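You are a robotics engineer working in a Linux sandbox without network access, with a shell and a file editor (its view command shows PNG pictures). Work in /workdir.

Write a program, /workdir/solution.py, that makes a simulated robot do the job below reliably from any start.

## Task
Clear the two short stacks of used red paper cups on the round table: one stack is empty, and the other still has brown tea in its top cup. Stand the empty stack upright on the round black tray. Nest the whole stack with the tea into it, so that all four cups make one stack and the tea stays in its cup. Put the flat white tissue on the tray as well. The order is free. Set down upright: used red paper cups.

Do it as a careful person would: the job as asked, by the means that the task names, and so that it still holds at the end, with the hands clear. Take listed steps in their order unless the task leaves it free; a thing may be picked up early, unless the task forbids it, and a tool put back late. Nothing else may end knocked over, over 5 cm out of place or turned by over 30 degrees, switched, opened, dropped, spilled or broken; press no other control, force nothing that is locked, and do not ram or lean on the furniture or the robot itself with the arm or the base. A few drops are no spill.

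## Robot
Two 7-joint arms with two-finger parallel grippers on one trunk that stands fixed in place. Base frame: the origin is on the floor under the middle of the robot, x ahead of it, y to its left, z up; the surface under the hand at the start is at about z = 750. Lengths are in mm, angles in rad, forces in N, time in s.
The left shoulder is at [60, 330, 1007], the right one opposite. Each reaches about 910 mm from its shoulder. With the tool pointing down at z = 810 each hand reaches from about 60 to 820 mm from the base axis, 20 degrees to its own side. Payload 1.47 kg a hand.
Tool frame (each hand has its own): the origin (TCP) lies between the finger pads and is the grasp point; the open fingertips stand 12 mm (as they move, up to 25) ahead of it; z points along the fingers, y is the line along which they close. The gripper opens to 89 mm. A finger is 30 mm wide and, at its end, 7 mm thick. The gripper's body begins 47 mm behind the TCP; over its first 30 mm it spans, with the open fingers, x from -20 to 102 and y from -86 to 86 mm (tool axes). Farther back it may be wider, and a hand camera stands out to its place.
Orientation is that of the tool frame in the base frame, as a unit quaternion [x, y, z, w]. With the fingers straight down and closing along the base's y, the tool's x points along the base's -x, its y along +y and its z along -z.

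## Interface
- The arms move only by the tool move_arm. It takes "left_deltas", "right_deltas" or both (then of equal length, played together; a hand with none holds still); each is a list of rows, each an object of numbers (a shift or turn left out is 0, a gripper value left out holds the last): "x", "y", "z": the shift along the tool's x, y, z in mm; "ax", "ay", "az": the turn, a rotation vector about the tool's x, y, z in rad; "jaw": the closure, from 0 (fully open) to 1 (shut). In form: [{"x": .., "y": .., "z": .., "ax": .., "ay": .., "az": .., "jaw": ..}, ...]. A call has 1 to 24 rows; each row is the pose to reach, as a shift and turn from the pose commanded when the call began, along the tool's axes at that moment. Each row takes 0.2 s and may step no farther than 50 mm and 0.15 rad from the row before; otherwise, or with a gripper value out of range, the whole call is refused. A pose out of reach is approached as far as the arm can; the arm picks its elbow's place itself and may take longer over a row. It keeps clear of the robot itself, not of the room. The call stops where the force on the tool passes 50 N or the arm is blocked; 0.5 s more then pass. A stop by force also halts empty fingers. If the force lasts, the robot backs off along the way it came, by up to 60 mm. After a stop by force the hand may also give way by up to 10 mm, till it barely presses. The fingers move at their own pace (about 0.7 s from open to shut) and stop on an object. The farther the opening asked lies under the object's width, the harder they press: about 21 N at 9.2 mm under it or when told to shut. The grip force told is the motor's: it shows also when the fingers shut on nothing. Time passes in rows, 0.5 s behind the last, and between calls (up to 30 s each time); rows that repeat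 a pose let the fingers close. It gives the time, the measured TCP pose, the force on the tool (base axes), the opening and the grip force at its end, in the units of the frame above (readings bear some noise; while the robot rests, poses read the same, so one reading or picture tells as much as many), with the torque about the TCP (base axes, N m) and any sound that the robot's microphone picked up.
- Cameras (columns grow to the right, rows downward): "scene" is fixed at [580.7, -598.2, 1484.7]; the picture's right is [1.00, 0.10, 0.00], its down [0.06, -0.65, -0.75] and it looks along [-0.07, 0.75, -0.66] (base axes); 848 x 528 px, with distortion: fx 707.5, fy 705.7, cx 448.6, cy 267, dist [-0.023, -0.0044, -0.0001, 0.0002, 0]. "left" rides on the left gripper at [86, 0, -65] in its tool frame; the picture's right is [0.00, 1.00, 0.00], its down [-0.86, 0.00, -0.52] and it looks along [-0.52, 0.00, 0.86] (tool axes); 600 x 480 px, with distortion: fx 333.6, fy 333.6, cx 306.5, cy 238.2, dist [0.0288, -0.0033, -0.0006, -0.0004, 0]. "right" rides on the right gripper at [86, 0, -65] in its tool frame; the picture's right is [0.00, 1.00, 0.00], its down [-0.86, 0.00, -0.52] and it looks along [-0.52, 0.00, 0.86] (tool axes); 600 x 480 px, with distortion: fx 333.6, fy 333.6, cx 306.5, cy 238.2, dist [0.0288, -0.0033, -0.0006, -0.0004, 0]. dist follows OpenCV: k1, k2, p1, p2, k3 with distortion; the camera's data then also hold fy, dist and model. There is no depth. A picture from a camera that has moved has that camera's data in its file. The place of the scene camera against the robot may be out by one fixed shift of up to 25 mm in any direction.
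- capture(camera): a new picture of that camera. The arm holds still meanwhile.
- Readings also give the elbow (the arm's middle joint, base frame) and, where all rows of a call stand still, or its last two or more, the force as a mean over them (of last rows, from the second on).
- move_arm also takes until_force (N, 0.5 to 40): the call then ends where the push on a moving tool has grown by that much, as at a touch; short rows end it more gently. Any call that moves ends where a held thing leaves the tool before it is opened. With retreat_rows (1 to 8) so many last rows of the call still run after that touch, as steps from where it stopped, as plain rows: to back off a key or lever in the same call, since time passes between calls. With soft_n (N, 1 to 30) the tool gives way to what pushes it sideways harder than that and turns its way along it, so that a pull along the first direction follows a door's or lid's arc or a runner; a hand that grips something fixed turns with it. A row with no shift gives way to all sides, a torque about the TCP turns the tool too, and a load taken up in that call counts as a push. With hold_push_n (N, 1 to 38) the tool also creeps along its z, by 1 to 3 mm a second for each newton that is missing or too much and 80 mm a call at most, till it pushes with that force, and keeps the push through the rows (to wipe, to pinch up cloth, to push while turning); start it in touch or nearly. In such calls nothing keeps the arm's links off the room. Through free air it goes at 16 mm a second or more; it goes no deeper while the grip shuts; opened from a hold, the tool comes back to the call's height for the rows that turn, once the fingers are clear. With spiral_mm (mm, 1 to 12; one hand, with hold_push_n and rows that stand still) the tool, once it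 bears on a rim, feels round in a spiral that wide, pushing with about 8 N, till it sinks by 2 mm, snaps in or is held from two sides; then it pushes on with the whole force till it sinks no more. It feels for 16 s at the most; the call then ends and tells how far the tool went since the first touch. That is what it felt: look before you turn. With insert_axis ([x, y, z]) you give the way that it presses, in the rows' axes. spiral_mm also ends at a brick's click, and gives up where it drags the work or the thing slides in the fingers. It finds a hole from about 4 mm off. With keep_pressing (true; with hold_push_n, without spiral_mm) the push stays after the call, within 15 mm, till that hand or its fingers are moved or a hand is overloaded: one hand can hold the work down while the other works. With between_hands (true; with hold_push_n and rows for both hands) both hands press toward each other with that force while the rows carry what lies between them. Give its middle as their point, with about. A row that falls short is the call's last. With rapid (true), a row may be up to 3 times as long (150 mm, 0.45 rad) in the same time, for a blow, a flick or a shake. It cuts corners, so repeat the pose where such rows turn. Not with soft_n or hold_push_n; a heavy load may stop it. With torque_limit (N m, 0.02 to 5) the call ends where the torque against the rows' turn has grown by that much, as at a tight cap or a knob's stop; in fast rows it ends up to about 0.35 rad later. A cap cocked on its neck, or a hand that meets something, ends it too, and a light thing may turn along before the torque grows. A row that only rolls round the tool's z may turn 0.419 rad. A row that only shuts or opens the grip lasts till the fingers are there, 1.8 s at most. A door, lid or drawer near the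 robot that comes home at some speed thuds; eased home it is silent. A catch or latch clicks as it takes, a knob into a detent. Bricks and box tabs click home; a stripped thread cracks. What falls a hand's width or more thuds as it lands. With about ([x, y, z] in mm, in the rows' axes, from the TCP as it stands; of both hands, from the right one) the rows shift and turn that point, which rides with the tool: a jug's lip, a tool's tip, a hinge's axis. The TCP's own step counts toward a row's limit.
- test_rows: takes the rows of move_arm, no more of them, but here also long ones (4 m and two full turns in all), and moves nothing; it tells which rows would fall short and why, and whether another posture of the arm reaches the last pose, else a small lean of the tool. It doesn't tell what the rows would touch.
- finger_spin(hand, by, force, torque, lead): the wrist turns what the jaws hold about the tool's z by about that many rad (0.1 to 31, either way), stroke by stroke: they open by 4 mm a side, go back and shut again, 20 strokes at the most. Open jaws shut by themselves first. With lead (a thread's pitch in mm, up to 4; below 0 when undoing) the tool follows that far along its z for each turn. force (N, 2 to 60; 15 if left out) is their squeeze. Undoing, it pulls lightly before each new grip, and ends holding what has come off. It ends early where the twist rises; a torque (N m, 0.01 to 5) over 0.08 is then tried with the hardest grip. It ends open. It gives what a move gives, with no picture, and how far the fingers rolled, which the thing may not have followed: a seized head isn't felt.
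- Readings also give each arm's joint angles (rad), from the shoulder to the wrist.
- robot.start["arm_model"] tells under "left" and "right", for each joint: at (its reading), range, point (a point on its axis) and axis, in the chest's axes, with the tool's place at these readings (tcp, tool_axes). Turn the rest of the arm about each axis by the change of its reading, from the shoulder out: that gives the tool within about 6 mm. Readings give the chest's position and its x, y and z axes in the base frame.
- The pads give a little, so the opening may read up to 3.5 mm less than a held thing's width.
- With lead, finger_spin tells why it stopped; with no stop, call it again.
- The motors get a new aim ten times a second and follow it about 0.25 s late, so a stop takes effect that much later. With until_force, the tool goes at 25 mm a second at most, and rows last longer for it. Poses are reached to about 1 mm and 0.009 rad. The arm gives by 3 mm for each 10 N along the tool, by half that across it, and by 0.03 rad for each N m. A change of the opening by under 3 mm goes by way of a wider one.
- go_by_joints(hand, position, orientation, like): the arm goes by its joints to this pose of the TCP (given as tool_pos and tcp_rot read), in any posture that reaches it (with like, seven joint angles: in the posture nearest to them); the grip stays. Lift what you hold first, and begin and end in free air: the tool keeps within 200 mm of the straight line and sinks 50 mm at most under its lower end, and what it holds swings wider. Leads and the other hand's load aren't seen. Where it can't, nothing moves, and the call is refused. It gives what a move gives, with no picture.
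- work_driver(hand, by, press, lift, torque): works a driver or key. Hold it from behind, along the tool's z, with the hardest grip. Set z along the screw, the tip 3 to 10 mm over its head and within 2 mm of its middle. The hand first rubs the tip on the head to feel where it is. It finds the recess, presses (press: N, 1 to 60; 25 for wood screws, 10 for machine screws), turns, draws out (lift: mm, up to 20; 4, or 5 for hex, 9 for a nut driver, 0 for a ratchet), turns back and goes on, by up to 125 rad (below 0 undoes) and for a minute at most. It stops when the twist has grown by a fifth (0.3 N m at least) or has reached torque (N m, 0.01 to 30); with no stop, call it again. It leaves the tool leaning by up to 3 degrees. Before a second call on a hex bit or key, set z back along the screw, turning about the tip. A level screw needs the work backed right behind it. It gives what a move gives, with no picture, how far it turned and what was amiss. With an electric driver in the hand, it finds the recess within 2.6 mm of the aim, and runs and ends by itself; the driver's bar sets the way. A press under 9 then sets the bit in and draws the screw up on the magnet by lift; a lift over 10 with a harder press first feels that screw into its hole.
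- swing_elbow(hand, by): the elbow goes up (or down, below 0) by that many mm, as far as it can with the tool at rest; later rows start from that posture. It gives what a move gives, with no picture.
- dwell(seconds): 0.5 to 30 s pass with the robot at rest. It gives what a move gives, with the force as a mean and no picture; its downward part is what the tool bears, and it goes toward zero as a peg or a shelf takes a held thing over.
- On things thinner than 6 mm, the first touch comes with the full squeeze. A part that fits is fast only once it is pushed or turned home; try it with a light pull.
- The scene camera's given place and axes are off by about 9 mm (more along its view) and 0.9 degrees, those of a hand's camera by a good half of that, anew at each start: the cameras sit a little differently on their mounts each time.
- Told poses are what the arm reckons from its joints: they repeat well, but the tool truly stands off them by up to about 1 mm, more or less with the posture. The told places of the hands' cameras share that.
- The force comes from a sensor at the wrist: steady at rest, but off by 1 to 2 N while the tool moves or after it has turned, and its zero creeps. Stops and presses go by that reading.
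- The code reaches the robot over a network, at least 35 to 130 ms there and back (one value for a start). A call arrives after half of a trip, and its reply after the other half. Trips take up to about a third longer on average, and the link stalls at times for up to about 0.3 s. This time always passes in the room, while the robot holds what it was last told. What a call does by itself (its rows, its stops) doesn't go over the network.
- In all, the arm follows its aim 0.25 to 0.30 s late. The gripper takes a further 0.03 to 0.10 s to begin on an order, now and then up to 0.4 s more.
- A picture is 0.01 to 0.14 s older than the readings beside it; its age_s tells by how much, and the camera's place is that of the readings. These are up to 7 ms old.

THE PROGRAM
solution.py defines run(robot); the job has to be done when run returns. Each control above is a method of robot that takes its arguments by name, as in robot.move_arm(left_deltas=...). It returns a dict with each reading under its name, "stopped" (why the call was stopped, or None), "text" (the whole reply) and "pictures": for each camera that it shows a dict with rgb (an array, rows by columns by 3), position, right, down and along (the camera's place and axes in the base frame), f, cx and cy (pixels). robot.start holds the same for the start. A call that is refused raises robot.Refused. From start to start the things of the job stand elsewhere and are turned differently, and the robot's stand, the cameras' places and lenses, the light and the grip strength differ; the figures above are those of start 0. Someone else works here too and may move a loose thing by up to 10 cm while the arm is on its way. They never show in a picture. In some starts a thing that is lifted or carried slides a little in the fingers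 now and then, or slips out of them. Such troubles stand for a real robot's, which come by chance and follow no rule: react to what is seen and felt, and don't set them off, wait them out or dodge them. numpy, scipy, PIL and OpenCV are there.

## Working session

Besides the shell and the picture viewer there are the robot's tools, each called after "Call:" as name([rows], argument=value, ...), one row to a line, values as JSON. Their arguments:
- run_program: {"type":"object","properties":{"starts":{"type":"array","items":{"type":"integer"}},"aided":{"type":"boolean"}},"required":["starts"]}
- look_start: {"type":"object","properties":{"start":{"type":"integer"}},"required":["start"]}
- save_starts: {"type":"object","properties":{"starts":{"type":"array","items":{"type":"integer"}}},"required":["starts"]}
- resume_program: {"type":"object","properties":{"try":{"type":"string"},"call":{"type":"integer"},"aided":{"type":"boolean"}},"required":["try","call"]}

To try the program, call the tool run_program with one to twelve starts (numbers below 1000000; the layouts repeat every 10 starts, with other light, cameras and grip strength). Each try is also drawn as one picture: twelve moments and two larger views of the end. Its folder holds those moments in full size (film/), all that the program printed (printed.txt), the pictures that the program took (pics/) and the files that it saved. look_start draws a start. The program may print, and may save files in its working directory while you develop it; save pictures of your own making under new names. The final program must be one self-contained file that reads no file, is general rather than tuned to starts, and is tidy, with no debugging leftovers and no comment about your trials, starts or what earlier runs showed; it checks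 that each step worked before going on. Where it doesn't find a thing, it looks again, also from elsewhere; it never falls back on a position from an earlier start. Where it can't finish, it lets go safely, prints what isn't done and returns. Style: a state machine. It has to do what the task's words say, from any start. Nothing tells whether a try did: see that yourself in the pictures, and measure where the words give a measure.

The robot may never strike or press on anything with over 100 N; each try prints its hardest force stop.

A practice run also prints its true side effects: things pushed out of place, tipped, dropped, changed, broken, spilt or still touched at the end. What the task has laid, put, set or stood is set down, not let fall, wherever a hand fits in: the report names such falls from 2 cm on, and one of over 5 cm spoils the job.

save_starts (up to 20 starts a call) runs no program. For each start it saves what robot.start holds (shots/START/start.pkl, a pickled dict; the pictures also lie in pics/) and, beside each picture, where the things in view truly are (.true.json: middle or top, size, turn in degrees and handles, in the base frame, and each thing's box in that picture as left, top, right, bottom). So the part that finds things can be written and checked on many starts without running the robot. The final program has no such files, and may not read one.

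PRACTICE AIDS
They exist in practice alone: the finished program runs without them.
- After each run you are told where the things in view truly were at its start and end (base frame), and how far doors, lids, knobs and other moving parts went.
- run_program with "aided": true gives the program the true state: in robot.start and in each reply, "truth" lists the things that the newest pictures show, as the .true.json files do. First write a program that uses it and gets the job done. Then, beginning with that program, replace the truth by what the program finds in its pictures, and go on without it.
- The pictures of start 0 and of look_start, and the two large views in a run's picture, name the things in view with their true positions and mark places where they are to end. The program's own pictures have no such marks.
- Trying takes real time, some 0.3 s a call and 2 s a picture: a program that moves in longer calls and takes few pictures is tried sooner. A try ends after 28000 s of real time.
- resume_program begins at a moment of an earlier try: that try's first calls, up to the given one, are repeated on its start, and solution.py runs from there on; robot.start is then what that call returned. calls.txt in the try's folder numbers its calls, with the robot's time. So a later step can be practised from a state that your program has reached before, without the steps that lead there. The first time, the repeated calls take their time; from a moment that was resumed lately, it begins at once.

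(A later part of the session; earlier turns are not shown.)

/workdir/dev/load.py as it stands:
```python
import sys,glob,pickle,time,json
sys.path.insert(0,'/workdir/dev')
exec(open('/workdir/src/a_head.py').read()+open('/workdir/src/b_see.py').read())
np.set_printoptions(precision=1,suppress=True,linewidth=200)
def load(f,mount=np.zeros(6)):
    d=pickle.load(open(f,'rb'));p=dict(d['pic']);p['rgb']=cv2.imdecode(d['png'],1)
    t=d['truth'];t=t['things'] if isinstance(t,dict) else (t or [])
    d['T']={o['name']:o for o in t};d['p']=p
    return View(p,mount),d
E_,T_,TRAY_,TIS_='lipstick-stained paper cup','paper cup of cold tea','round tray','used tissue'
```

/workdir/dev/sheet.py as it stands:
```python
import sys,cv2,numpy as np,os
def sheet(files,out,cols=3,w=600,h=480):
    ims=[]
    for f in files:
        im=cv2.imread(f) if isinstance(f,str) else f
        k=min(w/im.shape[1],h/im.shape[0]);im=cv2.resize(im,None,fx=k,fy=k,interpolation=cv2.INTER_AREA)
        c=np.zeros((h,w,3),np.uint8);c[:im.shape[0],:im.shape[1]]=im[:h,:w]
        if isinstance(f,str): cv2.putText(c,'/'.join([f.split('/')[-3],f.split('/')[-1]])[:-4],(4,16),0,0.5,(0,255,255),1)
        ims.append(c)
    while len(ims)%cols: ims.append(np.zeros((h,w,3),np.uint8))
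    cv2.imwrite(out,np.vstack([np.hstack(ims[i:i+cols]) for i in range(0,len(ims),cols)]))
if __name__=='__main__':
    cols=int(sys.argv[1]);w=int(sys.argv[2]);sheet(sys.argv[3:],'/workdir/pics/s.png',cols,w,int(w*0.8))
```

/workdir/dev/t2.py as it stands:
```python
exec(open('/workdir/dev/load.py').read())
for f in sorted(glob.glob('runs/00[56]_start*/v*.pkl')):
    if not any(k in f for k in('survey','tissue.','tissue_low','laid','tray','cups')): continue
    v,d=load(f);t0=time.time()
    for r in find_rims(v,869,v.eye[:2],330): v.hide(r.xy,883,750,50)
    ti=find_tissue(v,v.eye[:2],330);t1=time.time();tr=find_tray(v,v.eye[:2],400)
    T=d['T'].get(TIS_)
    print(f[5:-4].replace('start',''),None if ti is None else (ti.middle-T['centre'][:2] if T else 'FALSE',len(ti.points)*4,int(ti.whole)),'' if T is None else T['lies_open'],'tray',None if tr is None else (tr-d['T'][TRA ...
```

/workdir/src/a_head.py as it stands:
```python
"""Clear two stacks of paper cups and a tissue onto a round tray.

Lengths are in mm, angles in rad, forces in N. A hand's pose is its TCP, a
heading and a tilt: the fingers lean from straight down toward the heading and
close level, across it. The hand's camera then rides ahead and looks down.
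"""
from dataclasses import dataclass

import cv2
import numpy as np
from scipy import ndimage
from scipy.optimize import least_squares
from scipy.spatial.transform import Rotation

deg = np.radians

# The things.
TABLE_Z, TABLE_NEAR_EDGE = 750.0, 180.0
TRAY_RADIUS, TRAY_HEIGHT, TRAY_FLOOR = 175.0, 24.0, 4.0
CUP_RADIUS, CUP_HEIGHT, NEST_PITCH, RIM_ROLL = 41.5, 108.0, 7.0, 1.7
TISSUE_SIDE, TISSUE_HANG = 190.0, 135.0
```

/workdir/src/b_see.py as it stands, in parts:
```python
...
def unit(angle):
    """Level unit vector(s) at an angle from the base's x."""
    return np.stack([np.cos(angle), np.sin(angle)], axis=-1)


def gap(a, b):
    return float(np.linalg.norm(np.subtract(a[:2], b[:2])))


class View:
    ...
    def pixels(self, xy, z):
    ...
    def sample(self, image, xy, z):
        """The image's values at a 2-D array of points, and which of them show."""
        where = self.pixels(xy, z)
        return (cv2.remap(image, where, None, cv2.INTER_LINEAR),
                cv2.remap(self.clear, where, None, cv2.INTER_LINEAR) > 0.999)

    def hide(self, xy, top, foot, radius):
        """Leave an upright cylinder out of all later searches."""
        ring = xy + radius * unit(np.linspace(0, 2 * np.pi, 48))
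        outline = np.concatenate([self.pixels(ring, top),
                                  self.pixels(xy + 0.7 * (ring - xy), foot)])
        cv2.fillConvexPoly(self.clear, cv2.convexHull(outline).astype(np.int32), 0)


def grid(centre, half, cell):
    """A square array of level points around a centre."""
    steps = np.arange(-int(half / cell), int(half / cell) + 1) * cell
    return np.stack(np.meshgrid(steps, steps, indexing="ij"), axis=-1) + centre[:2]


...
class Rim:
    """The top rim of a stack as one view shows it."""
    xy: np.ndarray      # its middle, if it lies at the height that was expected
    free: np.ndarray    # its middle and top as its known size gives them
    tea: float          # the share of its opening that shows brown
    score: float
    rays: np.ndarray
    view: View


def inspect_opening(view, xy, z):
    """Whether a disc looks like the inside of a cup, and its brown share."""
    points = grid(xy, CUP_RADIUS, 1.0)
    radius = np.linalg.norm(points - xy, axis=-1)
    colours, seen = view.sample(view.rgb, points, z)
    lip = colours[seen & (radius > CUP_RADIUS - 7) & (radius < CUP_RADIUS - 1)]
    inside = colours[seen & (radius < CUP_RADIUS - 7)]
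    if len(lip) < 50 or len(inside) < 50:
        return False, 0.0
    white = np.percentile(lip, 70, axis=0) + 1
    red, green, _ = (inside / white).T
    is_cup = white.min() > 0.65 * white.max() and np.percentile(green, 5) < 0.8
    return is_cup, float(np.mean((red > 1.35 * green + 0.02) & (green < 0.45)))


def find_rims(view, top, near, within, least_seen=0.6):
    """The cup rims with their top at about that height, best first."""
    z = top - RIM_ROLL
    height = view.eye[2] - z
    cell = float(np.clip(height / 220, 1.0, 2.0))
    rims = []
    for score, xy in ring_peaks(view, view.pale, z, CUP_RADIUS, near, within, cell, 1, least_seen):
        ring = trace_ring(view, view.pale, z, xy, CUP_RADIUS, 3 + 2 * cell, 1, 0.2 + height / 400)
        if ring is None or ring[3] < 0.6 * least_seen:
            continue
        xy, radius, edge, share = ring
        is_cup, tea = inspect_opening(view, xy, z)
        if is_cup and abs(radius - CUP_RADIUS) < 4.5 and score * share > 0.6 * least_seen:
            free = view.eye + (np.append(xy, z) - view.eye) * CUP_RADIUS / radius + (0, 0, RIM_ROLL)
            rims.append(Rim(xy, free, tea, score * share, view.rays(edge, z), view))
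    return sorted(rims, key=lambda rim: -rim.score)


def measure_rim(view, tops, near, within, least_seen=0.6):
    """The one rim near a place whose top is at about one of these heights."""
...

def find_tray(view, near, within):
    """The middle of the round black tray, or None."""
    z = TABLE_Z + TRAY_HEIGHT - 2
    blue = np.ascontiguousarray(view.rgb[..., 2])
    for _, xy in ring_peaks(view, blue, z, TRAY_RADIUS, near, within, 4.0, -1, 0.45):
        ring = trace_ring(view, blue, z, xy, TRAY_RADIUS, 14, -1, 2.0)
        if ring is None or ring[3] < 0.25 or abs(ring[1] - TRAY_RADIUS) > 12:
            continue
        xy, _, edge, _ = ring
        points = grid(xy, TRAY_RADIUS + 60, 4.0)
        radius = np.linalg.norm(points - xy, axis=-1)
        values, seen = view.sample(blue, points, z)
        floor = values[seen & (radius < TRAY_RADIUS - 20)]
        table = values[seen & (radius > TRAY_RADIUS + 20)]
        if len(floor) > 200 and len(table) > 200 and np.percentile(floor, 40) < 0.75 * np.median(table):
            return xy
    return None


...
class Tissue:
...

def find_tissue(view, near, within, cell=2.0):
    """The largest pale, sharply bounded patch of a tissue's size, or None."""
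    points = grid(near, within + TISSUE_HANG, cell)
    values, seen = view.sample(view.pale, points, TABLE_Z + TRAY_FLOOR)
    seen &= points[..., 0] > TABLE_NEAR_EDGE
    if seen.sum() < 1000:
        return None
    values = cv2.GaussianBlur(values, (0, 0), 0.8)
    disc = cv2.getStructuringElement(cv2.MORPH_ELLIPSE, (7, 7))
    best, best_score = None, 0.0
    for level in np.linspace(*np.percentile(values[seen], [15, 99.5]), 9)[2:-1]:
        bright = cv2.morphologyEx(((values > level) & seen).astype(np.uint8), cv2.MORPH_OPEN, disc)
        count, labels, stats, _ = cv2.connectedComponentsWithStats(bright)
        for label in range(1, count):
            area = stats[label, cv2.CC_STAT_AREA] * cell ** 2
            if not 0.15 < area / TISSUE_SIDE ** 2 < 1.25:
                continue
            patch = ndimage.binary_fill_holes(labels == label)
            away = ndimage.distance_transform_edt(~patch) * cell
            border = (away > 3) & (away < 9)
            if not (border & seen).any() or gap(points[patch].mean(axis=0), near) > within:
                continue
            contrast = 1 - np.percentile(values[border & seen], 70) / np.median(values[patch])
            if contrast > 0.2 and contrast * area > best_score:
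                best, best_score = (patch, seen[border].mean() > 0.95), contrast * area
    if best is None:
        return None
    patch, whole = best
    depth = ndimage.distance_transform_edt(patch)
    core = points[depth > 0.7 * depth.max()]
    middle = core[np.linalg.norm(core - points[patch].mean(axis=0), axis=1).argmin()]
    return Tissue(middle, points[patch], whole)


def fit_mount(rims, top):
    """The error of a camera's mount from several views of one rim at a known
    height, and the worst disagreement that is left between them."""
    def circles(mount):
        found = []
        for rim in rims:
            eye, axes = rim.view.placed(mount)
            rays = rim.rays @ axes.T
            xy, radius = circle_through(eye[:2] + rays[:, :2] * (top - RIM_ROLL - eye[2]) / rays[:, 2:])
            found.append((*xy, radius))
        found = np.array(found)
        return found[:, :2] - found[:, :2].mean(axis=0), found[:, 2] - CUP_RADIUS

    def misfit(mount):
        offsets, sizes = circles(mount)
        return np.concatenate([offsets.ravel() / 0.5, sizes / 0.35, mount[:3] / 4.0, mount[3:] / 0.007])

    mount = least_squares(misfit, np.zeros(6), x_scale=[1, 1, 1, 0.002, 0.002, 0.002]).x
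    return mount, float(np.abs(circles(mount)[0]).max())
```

```bash
cd /workdir; cat > dev/t3.py <<'E'
exec(open('/workdir/dev/load.py').read())
from sheet import sheet
ims=[]
for f in sorted(glob.glob('runs/00[56]_start*/v*.pkl')):
    if not any(k in f for k in('survey','tissue.','tissue_low','laid','tray','cups')): continue
    v,d=load(f);t0=time.time()
    for r in find_rims(v,869,v.eye[:2],330): v.hide(r.xy,883,750,50)
    ti=find_tissue(v,v.eye[:2],330)
    if ti is None: continue
    T=d['T'].get(TIS_);bad=gap(ti.middle,T['centre'])>90
    px=np.round(v.pixels(ti.points,754)).astype(int);c=v.rgb[px[:,1],px[:,0]];m=np.median(c,axis=0)
    print(f[5:-4].replace('start',''),'BAD' if bad else 'ok ',m,'neutral %.2f'%(m.min()/m.max()),'vs median %.2f'%(m.min()/np.median(v.pale)),'vs top %.2f'%(m.min()/np.percentile(v.pale,99.8)))
    if bad or '2/v27' in f or '2/v01_s' in f:
        im=v.rgb.astype(np.uint8)[:,:,::-1].copy();im[px[::3,1],px[::3,0]]=(0,255,0);ims.append(im)
sheet(ims,'pics/s.png',5,360,288)
E
python dev/t3.py | awk '/BAD/ || NR%3==0'
```

```text
005_1/v03_tissue ok  [234. 232. 235.] neutral 0.99 vs median 2.58 vs top 0.95
005_1/v11_cups ok  [255. 255. 254.] neutral 1.00 vs median 2.02 vs top 1.00
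005_2/v01_survey ok  [210. 216. 220.] neutral 0.95 vs median 2.47 vs top 0.89
005_2/v04_tissue_low ok  [184. 190. 194.] neutral 0.95 vs median 1.30 vs top 0.86
005_2/v09_cups BAD [193. 176. 159.] neutral 0.82 vs median 1.51 vs top 0.62
005_2/v10_cups BAD [186. 169. 151.] neutral 0.81 vs median 1.62 vs top 0.60
005_2/v11_cups BAD [215. 196. 174.] neutral 0.81 vs median 1.67 vs top 0.68
005_2/v27_tray BAD [170. 156. 151.] neutral 0.89 vs median 1.59 vs top 0.62
005_3/v03_tissue ok  [223. 240. 253.] neutral 0.88 vs median 2.42 vs top 0.94
005_3/v09_cups BAD [138. 153. 165.] neutral 0.84 vs median 1.62 vs top 0.56
005_3/v10_cups BAD [129. 139. 155.] neutral 0.83 vs median 1.55 vs top 0.56
005_3/v11_cups BAD [144. 165. 183.] neutral 0.79 vs median 1.73 vs top 0.60
005_3/v19_tray ok  [232. 240. 241.] neutral 0.96 vs median 2.32 vs top 0.93
005_4/v02_survey ok  [233. 245. 254.] neutral 0.92 vs median 2.35 vs top 0.94
005_4/v08_tissue_laid ok  [252. 254. 255.] neutral 0.99 vs median 2.45 vs top 0.99
005_4/v09_cups BAD [143. 155. 170.] neutral 0.84 vs median 1.55 vs top 0.57
005_4/v10_cups BAD [143. 158. 175.] neutral 0.82 vs median 1.57 vs top 0.58
005_4/v11_cups BAD [169. 186. 206.] neutral 0.82 vs median 1.62 vs top 0.66
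006_0/v01_tissue ok  [191. 205. 214.] neutral 0.89 vs median 2.58 vs top 0.84
006_1/v05_tissue_laid ok  [254. 254. 254.] neutral 1.00 vs median 2.62 vs top 1.00
006_3/v01_tissue ok  [198. 217. 232.] neutral 0.85 vs median 2.57 vs top 0.90
006_5/v05_tissue_laid BAD [250. 253. 253.] neutral 0.99 vs median 2.63 vs top 0.98
006_7/v01_tissue ok  [196. 198. 201.] neutral 0.98 vs median 2.55 vs top 0.83
006_9/v05_tissue_laid BAD [131. 139. 148.] neutral 0.89 vs median 1.58 vs top 0.55
```

View /workdir/pics/s.png

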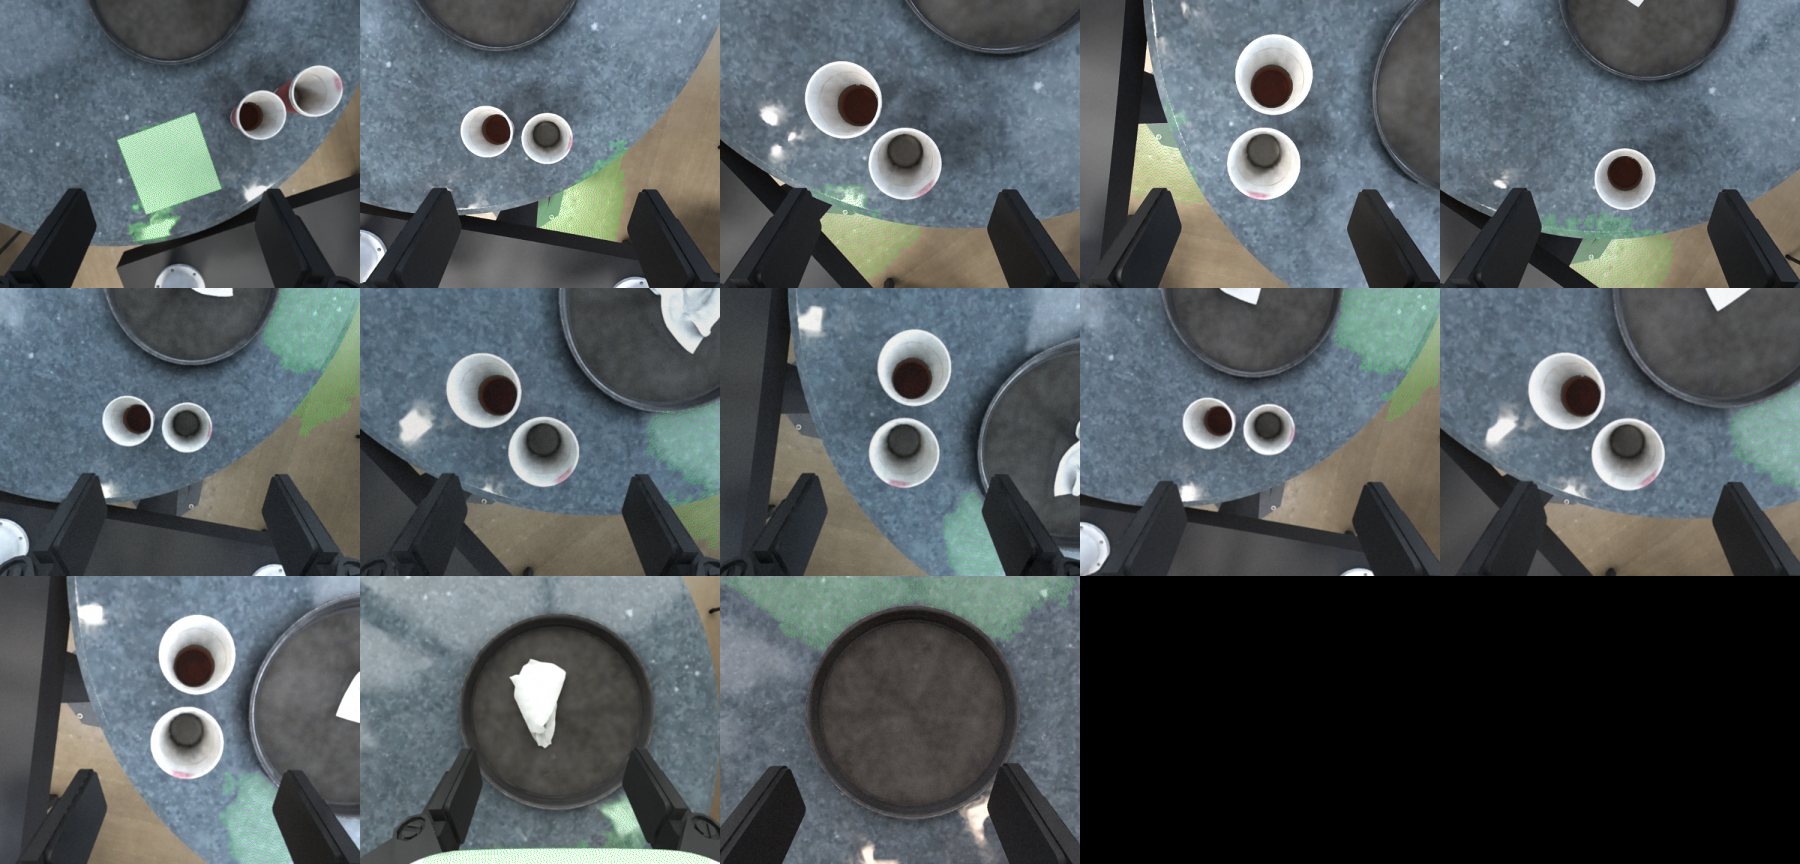

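```bash
cd /workdir; python - <<'E'
s=open('src/b_see.py').read()
a=s.index('def find_tissue');b=s.index('def fit_mount')
s=s[:a]+'''def find_tissue(view, near, within, cell=2.0):
    """The white, sharply bounded patch of a tissue's size, or None."""
    points = grid(near, within + TISSUE_HANG, cell)
    values, seen = view.sample(view.pale, points, TABLE_Z + TRAY_FLOOR)
    seen &= points[..., 0] > TABLE_NEAR_EDGE
    seen &= view.pixels(points, TABLE_Z)[..., 1] < GRIPPER_BODY_ROW * len(view.pale)
    dull, white = np.percentile(view.pale, [35, 99.8])
    values = cv2.GaussianBlur(values, (0, 0), 0.6)
    sharpness = 1 - ndimage.minimum_filter(values, 5) / (ndimage.maximum_filter(values, 5) + 1)
    inland = ndimage.binary_erosion(seen, iterations=3)
    disc = cv2.getStructuringElement(cv2.MORPH_ELLIPSE, (7, 7))
    best, best_score = None, 0.0
    for level in np.linspace(dull, white, 9)[2:-1]:
        bright = cv2.morphologyEx(((values > level) & seen).astype(np.uint8), cv2.MORPH_OPEN, disc)
        count, labels, stats, _ = cv2.connectedComponentsWithStats(bright)
        for label in range(1, count):
            share = stats[label, cv2.CC_STAT_AREA] * cell ** 2 / TISSUE_SIDE ** 2
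            if not 0.15 < share < 1.3:
                continue
            patch = ndimage.binary_fill_holes(labels == label)
            border = ndimage.binary_dilation(patch) & ~patch
            if (inland[border].mean() < 0.4 or gap(points[patch].mean(axis=0), near) > within
                    or np.median(values[patch]) < max(1.6 * dull, 0.66 * white)):
                continue
            edge = np.percentile(sharpness[border & inland], [15, 30, 50]).mean()
            if edge > 0.3 and edge * share ** 0.5 > best_score:
                best, best_score = (patch, inland[border].mean() > 0.95), edge * share ** 0.5
    if best is None:
        return None
    patch, whole = best
    depth = ndimage.distance_transform_edt(patch)
    core = points[depth > 0.7 * depth.max()]
    middle = core[np.linalg.norm(core - points[patch].mean(axis=0), axis=1).argmin()]
    return Tissue(middle, points[patch], whole)


'''+s[b:]
open('src/b_see.py','w').write(s)
h=open('src/a_head.py').read()
h+='''
# The robot.
GRIPPER_BODY_ROW = 0.9      # below this share of a picture the gripper itself may show
'''
open('src/a_head.py','w').write(h)
E
python dev/t2.py | sed 's/array//; s/tray [N[].*//' | paste - - | column -t -s$'\t' | cut -c1-200
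```

```text
bash: column: command not found
```

```bash
cd /workdir; cat > dev/t4.py <<'E'
exec(open('/workdir/dev/load.py').read())
for s in (1,3,4):
    fs=sorted(glob.glob(f'runs/005_start{s}/v*.pkl'));rs=[]
    for f in fs[8:13]:
        v,d=load(f);r=measure_rim(v,865+np.array([-12,-6,0,6,12]),np.array(d['T'][E_]['centre']),20);rs.append(r)
    m,e=fit_mount(rs,865);print('mount',m[:3],np.degrees(m[3:]),round(e,2))
    for f in fs[12:]:
        v,d=load(f,m);p=d['pose'][0];t0=time.time();o=''
        k=f.split('_')[-1][:-4]
        n=E_ if int(f.split('/v')[1][:2])<20 else T_
        def err(r,n): return 'None' if r is None else '%s s%.2f tea%.2f'%(r.free-d['T'][n]['centre']-[0,0,54],r.score,r.tea)
        if k in('held','before','over','down'):
            o+=' held '+err(measure_rim(v,p[2]+np.array([15,9,3,-3]),p,16,0.4),n)
        if k=='near' : o+=' near '+err(measure_rim(v,865+np.array([-6,0,6]),p,20),n)
        if k=='set' : o+=' set '+err(measure_rim(v,[869,883],p,30),n)
        if n==T_ and k=='before':
            v.hide(p[:2],p[2]+12,p[2]-100,46);o+=' recv '+err(measure_rim(v,[869],np.array(d['T'][E_]['centre']),40,0.5),E_)
        if k in('before','over','set','tray'):
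            if k in('before','over'): v.hide(p[:2],p[2]+12,p[2]-100,46)
            tr=find_tray(v,np.array(d['T'][TRAY_]['centre']),130);o+=' tray %s'%(None if tr is None else tr-d['T'][TRAY_]['centre'][:2])
        print(f[-14:-4],o,'%.1f'%(time.time()-t0))
E
python dev/t4.py
```

```text
mount [3.8 1.1 0.2] [-0.5  0.  -0. ] 0.33
1/v13_near  near [ 0.  -0.1 -0.6] s0.97 tea0.00 0.0
1/v14_held  held [ -0.9  -1.4 -10.6] s0.32 tea0.00 0.0
v15_before  held [ -2.3  -0.2 -11.2] s0.37 tea0.00 tray [-1.  -0.7] 0.1
1/v16_over  held [ -2.1  -0.6 -10.6] s0.33 tea0.00 tray None 0.1
1/v17_down  held [ -2.2  -0.6 -10.1] s0.35 tea0.00 0.1
t1/v18_set  set [ 0.2  0.2 -0.4] s1.00 tea0.00 tray [ 5.  -0.8] 0.0
1/v19_tray  tray [4.4 0.4] 0.0
/v20_above  0.0
1/v21_near  near [-0.4 -0.  -0.8] s0.78 tea0.08 0.1
1/v22_held  held [ -2.3  -1.  -10.2] s0.32 tea0.05 0.1
v23_before  held [ -3.3   0.4 -10.3] s0.32 tea0.05 recv [-0.3 -0.4  0.4] s0.99 tea0.00 tray [-1.5 -1.7] 0.1
1/v24_over  held [ -2.    0.3 -10.5] s0.24 tea0.07 tray [ 3.5 -2.2] 0.1
1/v25_down  held [ -3.3  -0.1 -10. ] s0.33 tea0.06 0.1
t1/v26_set  set [-0.3  0.7 -0.1] s1.00 tea0.10 tray [5.6 0.6] 0.0
1/v27_tray  tray [4.5 0.5] 0.0
mount [-0.2  0.6  1.1] [ 0.1  0.  -0. ] 0.12
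3/v13_near  near [ 0.9 -0.1 -0.3] s0.99 tea0.00 0.0
3/v14_held  held [  1.2  -1.  -11.4] s0.33 tea0.00 0.0
v15_before  held [ -0.5  -1.3 -11.2] s0.32 tea0.00 tray [ 0.3 -2.4] 0.1
3/v16_over  held [ -0.1  -1.4 -12.2] s0.32 tea0.00 tray [ 2.3 -4.5] 0.1
3/v17_down  held [ -0.7  -1.1 -11.5] s0.36 tea0.00 0.0
t3/v18_set  set [0.5 0.3 0.5] s1.00 tea0.00 tray [ 3.1 -3.4] 0.0
3/v19_tray  tray [ 4. -0.] 0.0
/v20_above  0.0
3/v21_near  near [ 1.  -0.4 -0.2] s0.83 tea0.11 0.0
3/v22_held  held [ -0.1  -1.5 -10.6] s0.35 tea0.07 0.0
v23_before  held [ -0.7  -1.3 -10.3] s0.41 tea0.06 recv [ 0.2 -0.5  0.3] s0.58 tea0.00 tray [ 4.7 -2.8] 0.1
3/v24_over  held [-0.5 -1.5 -9.8] s0.33 tea0.08 tray [ 2.6 -3.7] 0.1
3/v25_down  held [ 0.2 -1.6 -9.7] s0.36 tea0.11 0.1
t3/v26_set  set [ 1.  -0.2  0.8] s1.00 tea0.12 tray [ 3.1 -3.3] 0.1
3/v27_tray  tray [ 4.4 -0.6] 0.0
mount [-3.  -0.8  8.6] [ 0.1 -0.1  0.1] 0.49
4/v13_near  near [-1.  -0.5  0.1] s0.98 tea0.00 0.0
4/v14_held  held [ -0.6  -2.3 -10.7] s0.35 tea0.00 0.1
v15_before  held [-3.4 -1.1 -8.2] s0.35 tea0.00 tray [-2.2 -1.9] 0.1
4/v16_over  held [ -3.   -0.8 -10.9] s0.34 tea0.00 tray None 0.1
4/v17_down  held [-3.2 -1.3 -8.9] s0.37 tea0.00 0.1
t4/v18_set  set [-1.1 -0.4  0.8] s1.00 tea0.00 tray [ 1.7 -4.5] 0.1
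4/v19_tray  tray [ 2.2 -2.9] 0.0
/v20_above  0.0
4/v21_near  near [-0.9  0.  -0.1] s0.82 tea0.15 0.1
4/v22_held  held [ -2.3  -0.5 -10.2] s0.37 tea0.07 0.1
v23_before  held [-2.6 -0.8 -9.5] s0.39 tea0.17 recv [-1.8 -1.5  0.2] s0.83 tea0.00 tray [ 1.9 -4.4] 0.1
4/v24_over  held [-2.1 -0.4 -9.9] s0.38 tea0.06 tray [ 0.8 -4.9] 0.1
4/v25_down  held [-2.1 -0.6 -9.2] s0.36 tea0.07 0.1
t4/v26_set  set [-0.4 -0.3  0.4] s1.00 tea0.23 tray [ 2.3 -4. ] 0.0
4/v27_tray  tray [ 2.4 -2.9] 0.0
```

```bash
cd /workdir; python dev/t2.py | sed 's/array//; s/ tray [N[].*//' | paste - - | cut -c1-200; cat > dev/t5.py <<'E'
exec(open('/workdir/dev/load.py').read())
from sheet import sheet
ims=[]
for s,m,k,n in ((1,[3.8,1.1,.2,-.0087,0,0],'v22_held',T_),(3,[-.2,.6,1.1,.002,0,0],'v14_held',E_)):
    v,d=load(f'runs/005_start{s}/{k}.pkl',np.array(m));c=np.array(d['T'][n]['centre'])
    im=cv2.resize(v.rgb.astype(np.uint8)[:,:,::-1],None,fx=2,fy=2)
    for dz,col in((54-1.7,(0,255,0)),(47-1.7,(255,0,0))):
        for p in v.pixels(c[:2]+41.5*unit(np.linspace(0,6.28,90)),c[2]+dz): cv2.circle(im,(int(2*p[0]+.5),int(2*p[1]+.5)),2,col,-1)
    ims.append(im[400:,200:1000]);print(d['width'],c,d['pose'][0])
sheet(ims,'pics/s.png',2,800,560)
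E
python dev/t5.py
```

```text
005_1/v01_survey (([7.2, 3.3]), 37464, 1) 1.0	005_1/v02_survey (([ 62.8, -12.8]), 12560, 0) 1.0
005_1/v03_tissue (([6.3, 4.8]), 38236, 1) 1.0	005_1/v04_tissue_low (([8.8, 4.1]), 34260, 0) 1.0
005_1/v08_tissue_laid None 0.31	005_1/v09_cups None 0.26
005_1/v10_cups None 0.26	005_1/v11_cups (([-6.8,  4.2]), 6904, 0) 0.26
005_1/v19_tray (([10.5, 19.9]), 9292, 0) 0.26	005_1/v27_tray (([10.4, 18.7]), 9336, 0) 0.26
005_2/v01_survey (([1.6, 2.9]), 36008, 1) 1.0	005_2/v02_survey None 1.0
005_2/v03_tissue (([-0.2,  2.5]), 35904, 1) 1.0	005_2/v04_tissue_low (([7.9, 2. ]), 31572, 0) 1.0
005_2/v08_tissue_laid (([-6. , 12.3]), 17396, 1) 0.48	005_2/v09_cups None 0.48
005_2/v10_cups None 0.48	005_2/v11_cups (([-540.2, -257.8]), 9888, 1) 0.48
005_2/v19_tray (([ 0.4, 10.7]), 18032, 1) 0.48	005_2/v27_tray None 0.48
005_3/v01_survey (([5.4, 2. ]), 34524, 1) 1.0	005_3/v02_survey None 1.0
005_3/v03_tissue (([6.5, 2.6]), 31860, 1) 1.0	005_3/v04_tissue_low (([15.1,  1.6]), 27320, 0) 1.0
005_3/v08_tissue_laid (([-0.6, -1.6]), 15048, 1) 0.43	005_3/v09_cups None 0.43
005_3/v10_cups (([-19.8, -28.6]), 6652, 0) 0.43	005_3/v11_cups None 0.43
005_3/v19_tray (([-1.7, -4.6]), 15396, 0) 0.43	005_3/v27_tray (([ 0.3, -5. ]), 15568, 0) 0.43
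005_4/v01_survey (([-1.9,  1.2]), 35660, 1) 1.0	005_4/v02_survey None 1.0
005_4/v03_tissue (([-1.9,  0.6]), 35616, 1) 1.0	005_4/v04_tissue_low (([5.5, 0.2]), 32784, 0) 1.0
005_4/v08_tissue_laid (([-12. ,   3.2]), 16852, 1) 0.45	005_4/v09_cups None 0.45
005_4/v10_cups None 0.45	005_4/v11_cups None 0.45
005_4/v19_tray (([-5. , -2.8]), 17384, 1) 0.45	005_4/v27_tray (([-4.5, -2.6]), 17396, 1) 0.45
006_0/v01_tissue (([-0.6,  3.2]), 34940, 1) 1.0	006_0/v05_tissue_laid (([16.2,  1.7]), 15064, 1) 0.42
006_1/v01_tissue (([7.1, 4.5]), 38040, 1) 1.0	006_1/v05_tissue_laid (([21. , -0.8]), 12012, 1) 0.32
006_2/v01_tissue (([0.9, 1.8]), 34680, 1) 1.0	006_2/v05_tissue_laid (([5.1, 9.8]), 11320, 1) 0.32
006_3/v01_tissue (([6.8, 1.8]), 32064, 1) 1.0	006_3/v05_tissue_laid (([17.9, -2. ]), 15176, 1) 0.45
006_5/v01_tissue (([ 7.9, -1.1]), 31636, 1) 1.0	006_5/v05_tissue_laid (([ 14. , -10.7]), 10080, 1) 0.3
006_6/v01_tissue (([ 9.2, -2.6]), 33884, 1) 1.0	006_6/v05_tissue_laid (([ 8.4, -9.1]), 10592, 1) 0.3
006_7/v01_tissue (([8.1, 8.3]), 34644, 1) 1.0	006_7/v05_tissue_laid (([6. , 6.1]), 15460, 1) 0.43
006_9/v01_tissue (([7. , 4.7]), 38236, 1) 1.0	006_9/v05_tissue_laid None 0.98
76.2 [464.  53. 951.] [463.5  51.9 994. ]
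76.0 [420. -46. 846.] [420.3 -46.3 888.2]
```

View /workdir/pics/s.png

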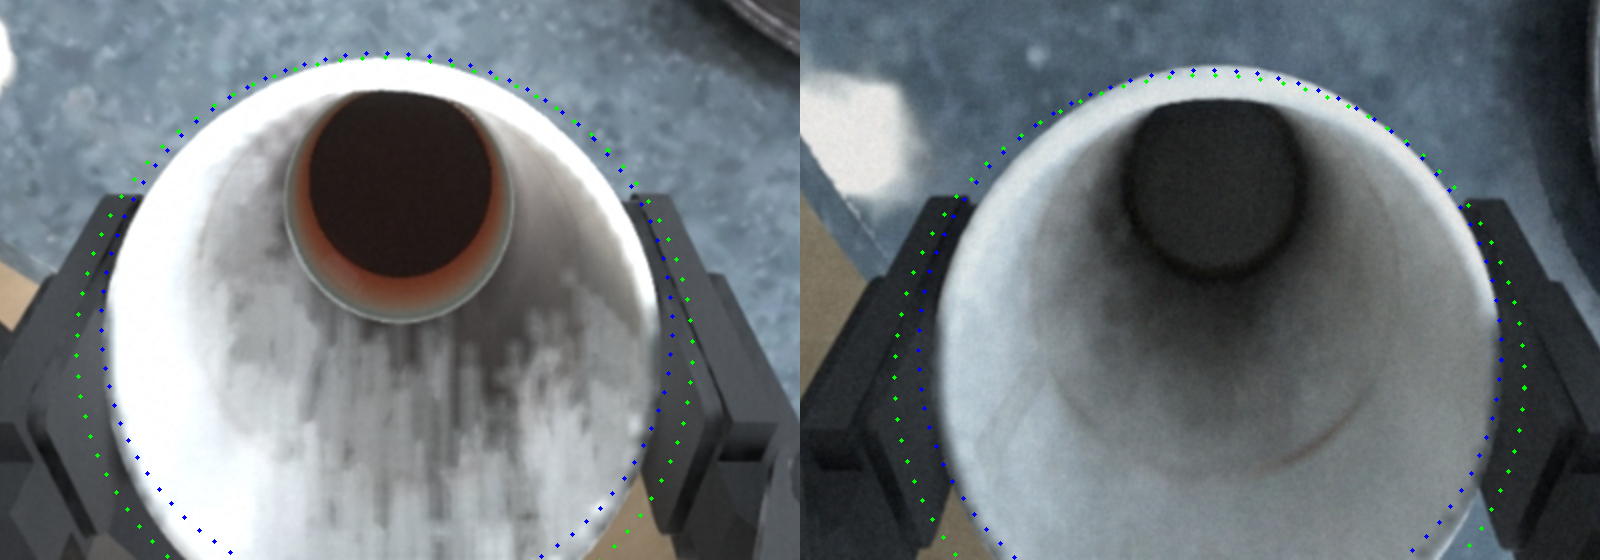

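```bash
cd /workdir; python - <<'E'
s=open('src/b_see.py').read()
s=s.replace('''def find_tray(view, near, within):''','''def find_held_rim(view, tcp, heading, width):
    """Middle and top of the rim that the fingers squeeze to an oval, or None."""
    arc = unit(np.linspace(-1.9, 1.9, 60))
    across = np.array([unit(heading), unit(heading + np.pi / 2)])
    middles = grid(tcp, 9, 1.0).reshape(-1, 1, 2)
    best, best_score = None, 0.4
    for top in tcp[2] + np.arange(-10.0, 22.0):
        inner, outer = (
            view.sample(view.pale, middles + arc * (CUP_RADIUS + grow, width / 2 + grow) @ across,
                        top - RIM_ROLL)[0] for grow in (-1.0, 1.5))
        scores = np.clip((inner - outer) / (inner + 8) / 0.7, -0.5, 1).mean(axis=1)
        if scores.max() > best_score:
            best, best_score = np.append(middles[scores.argmax(), 0], top), scores.max()
    return best


def find_tray(view, near, within):''')
s=s.replace('''    return is_cup, float(np.mean((red > 1.35 * green + 0.02) & (green < 0.45)))''','''    dark = green <= np.percentile(green, 15)
    return is_cup, float((red[dark].mean() + 0.01) / (green[dark].mean() + 0.01))''')
s=s.replace('''"""Whether a disc looks like the inside of a cup, and its brown share."""''','''"""Whether a disc looks like the inside of a cup, and how brown its darkest
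    part is (red over green, with the white lip as 1)."""''')
s=s.replace("    tea: float          # the share of its opening that shows brown","    brown: float        # how brown its depth shows")
s=s.replace("is_cup, tea = inspect","is_cup, brown = inspect").replace("Rim(xy, free, tea,","Rim(xy, free, brown,")
open('src/b_see.py','w').write(s)
E
cat > dev/t4.py <<'E'
exec(open('/workdir/dev/load.py').read())
B={E_:[],T_:[]}
for s in (1,2,3,4):
    fs=sorted(glob.glob(f'runs/005_start{s}/v*.pkl'));rs=[]
    for f in fs[8:13]:
        v,d=load(f);r=measure_rim(v,865+np.array([-12,-6,0,6,12]),np.array(d['T'][E_]['centre']),20);rs.append(r)
    m,e=fit_mount(rs,865);o=''
    for f in fs:
        v,d=load(f,m);p,R=d['pose'];t0=time.time()
        k=f.split('_')[-1][:-4]
        n=E_ if int(f.split('/v')[1][:2])<20 else T_
        if k in('held','before','over','down') and 'tissue' not in f:
            r=find_held_rim(v,p,np.arctan2(R[0,1],-R[1,1]),d['width'])
            o+=' %s'%('None' if r is None else r-d['T'][n]['centre']-[0,0,54])
        elif 'tissue' not in f:
            for r in find_rims(v,868,v.eye[:2],300):
                n=min((E_,T_),key=lambda n:gap(d['T'][n]['centre'],r.xy)-(n==T_))
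                B[n].append('%s%.2f'%(k[0],r.brown))
    print(s,o)
for n in B: print(n,*B[n])
E
python dev/t4.py
```

```text
1  [ 0.  -1.1 -3.8] [-0.1  0.6 -3.7] [-1.  -0.6 -3. ] [-1.1 -0.3 -3.5] [-0.5 -0.1 -3. ] [-1.1  0.9 -3.2] [-0.3  0.5 -3.4] [-1.2  0.2 -3.8]
2  [ 0.1 -1.1 14.3] None None None [-1.  -1.6 -1.9] [-2.8 -1.4 -2.7] [-2.2 -1.4 -2.1] [-0.3 -0.1 -2.1]
3  [ 1.3  0.7 -2.8] [ 0.6 -0.2 -2.2] [ 0.8 -0.8 -3.4] [ 0.7 -0.3 -2.4] [ 1.  -0.9 -2.2] [ 1.1 -0.4 -2.7] [-0.3 -1.2 -3.3] [ 2.3 -0.3 -2.8]
4  [-0.7 -0.3 -2.4] [-1.8  0.4 -1.6] [-1.3  0.7 -2.1] [-1.5 -0.5 -2.2] [-0.6  1.  -2.2] [-1.   0.5 -1.6] [-1.3 -0.1 -2.6] [-0.2  0.9 -2. ]
lipstick-stained paper cup s1.11 c1.06 c1.08 c1.06 a1.07 n1.06 s1.03 t1.04 s1.10 c1.05 c1.07 c1.04 a1.05 n1.06 a1.00 s1.05 c1.00 c0.99 c0.99 a0.98 n1.00 s0.98 t0.96 s1.08 c1.03 c1.04 c1.02 a1.02 n1.03 s1.02 t1.01
paper cup of cold tea s1.73 c1.58 c1.58 c1.57 a1.58 n1.63 a1.56 n1.44 s1.39 t1.39 s1.85 c1.78 c1.82 c1.80 a1.82 n1.82 a1.82 n1.67 s1.80 t1.85 s1.57 c1.54 c1.54 c1.54 a1.54 n1.56 a1.56 n1.48 s1.57 t1.52 s1.60 c1.64 c1.62 c1.57 a1.60 n1.63 a1.57 n1.51 t1.59
```

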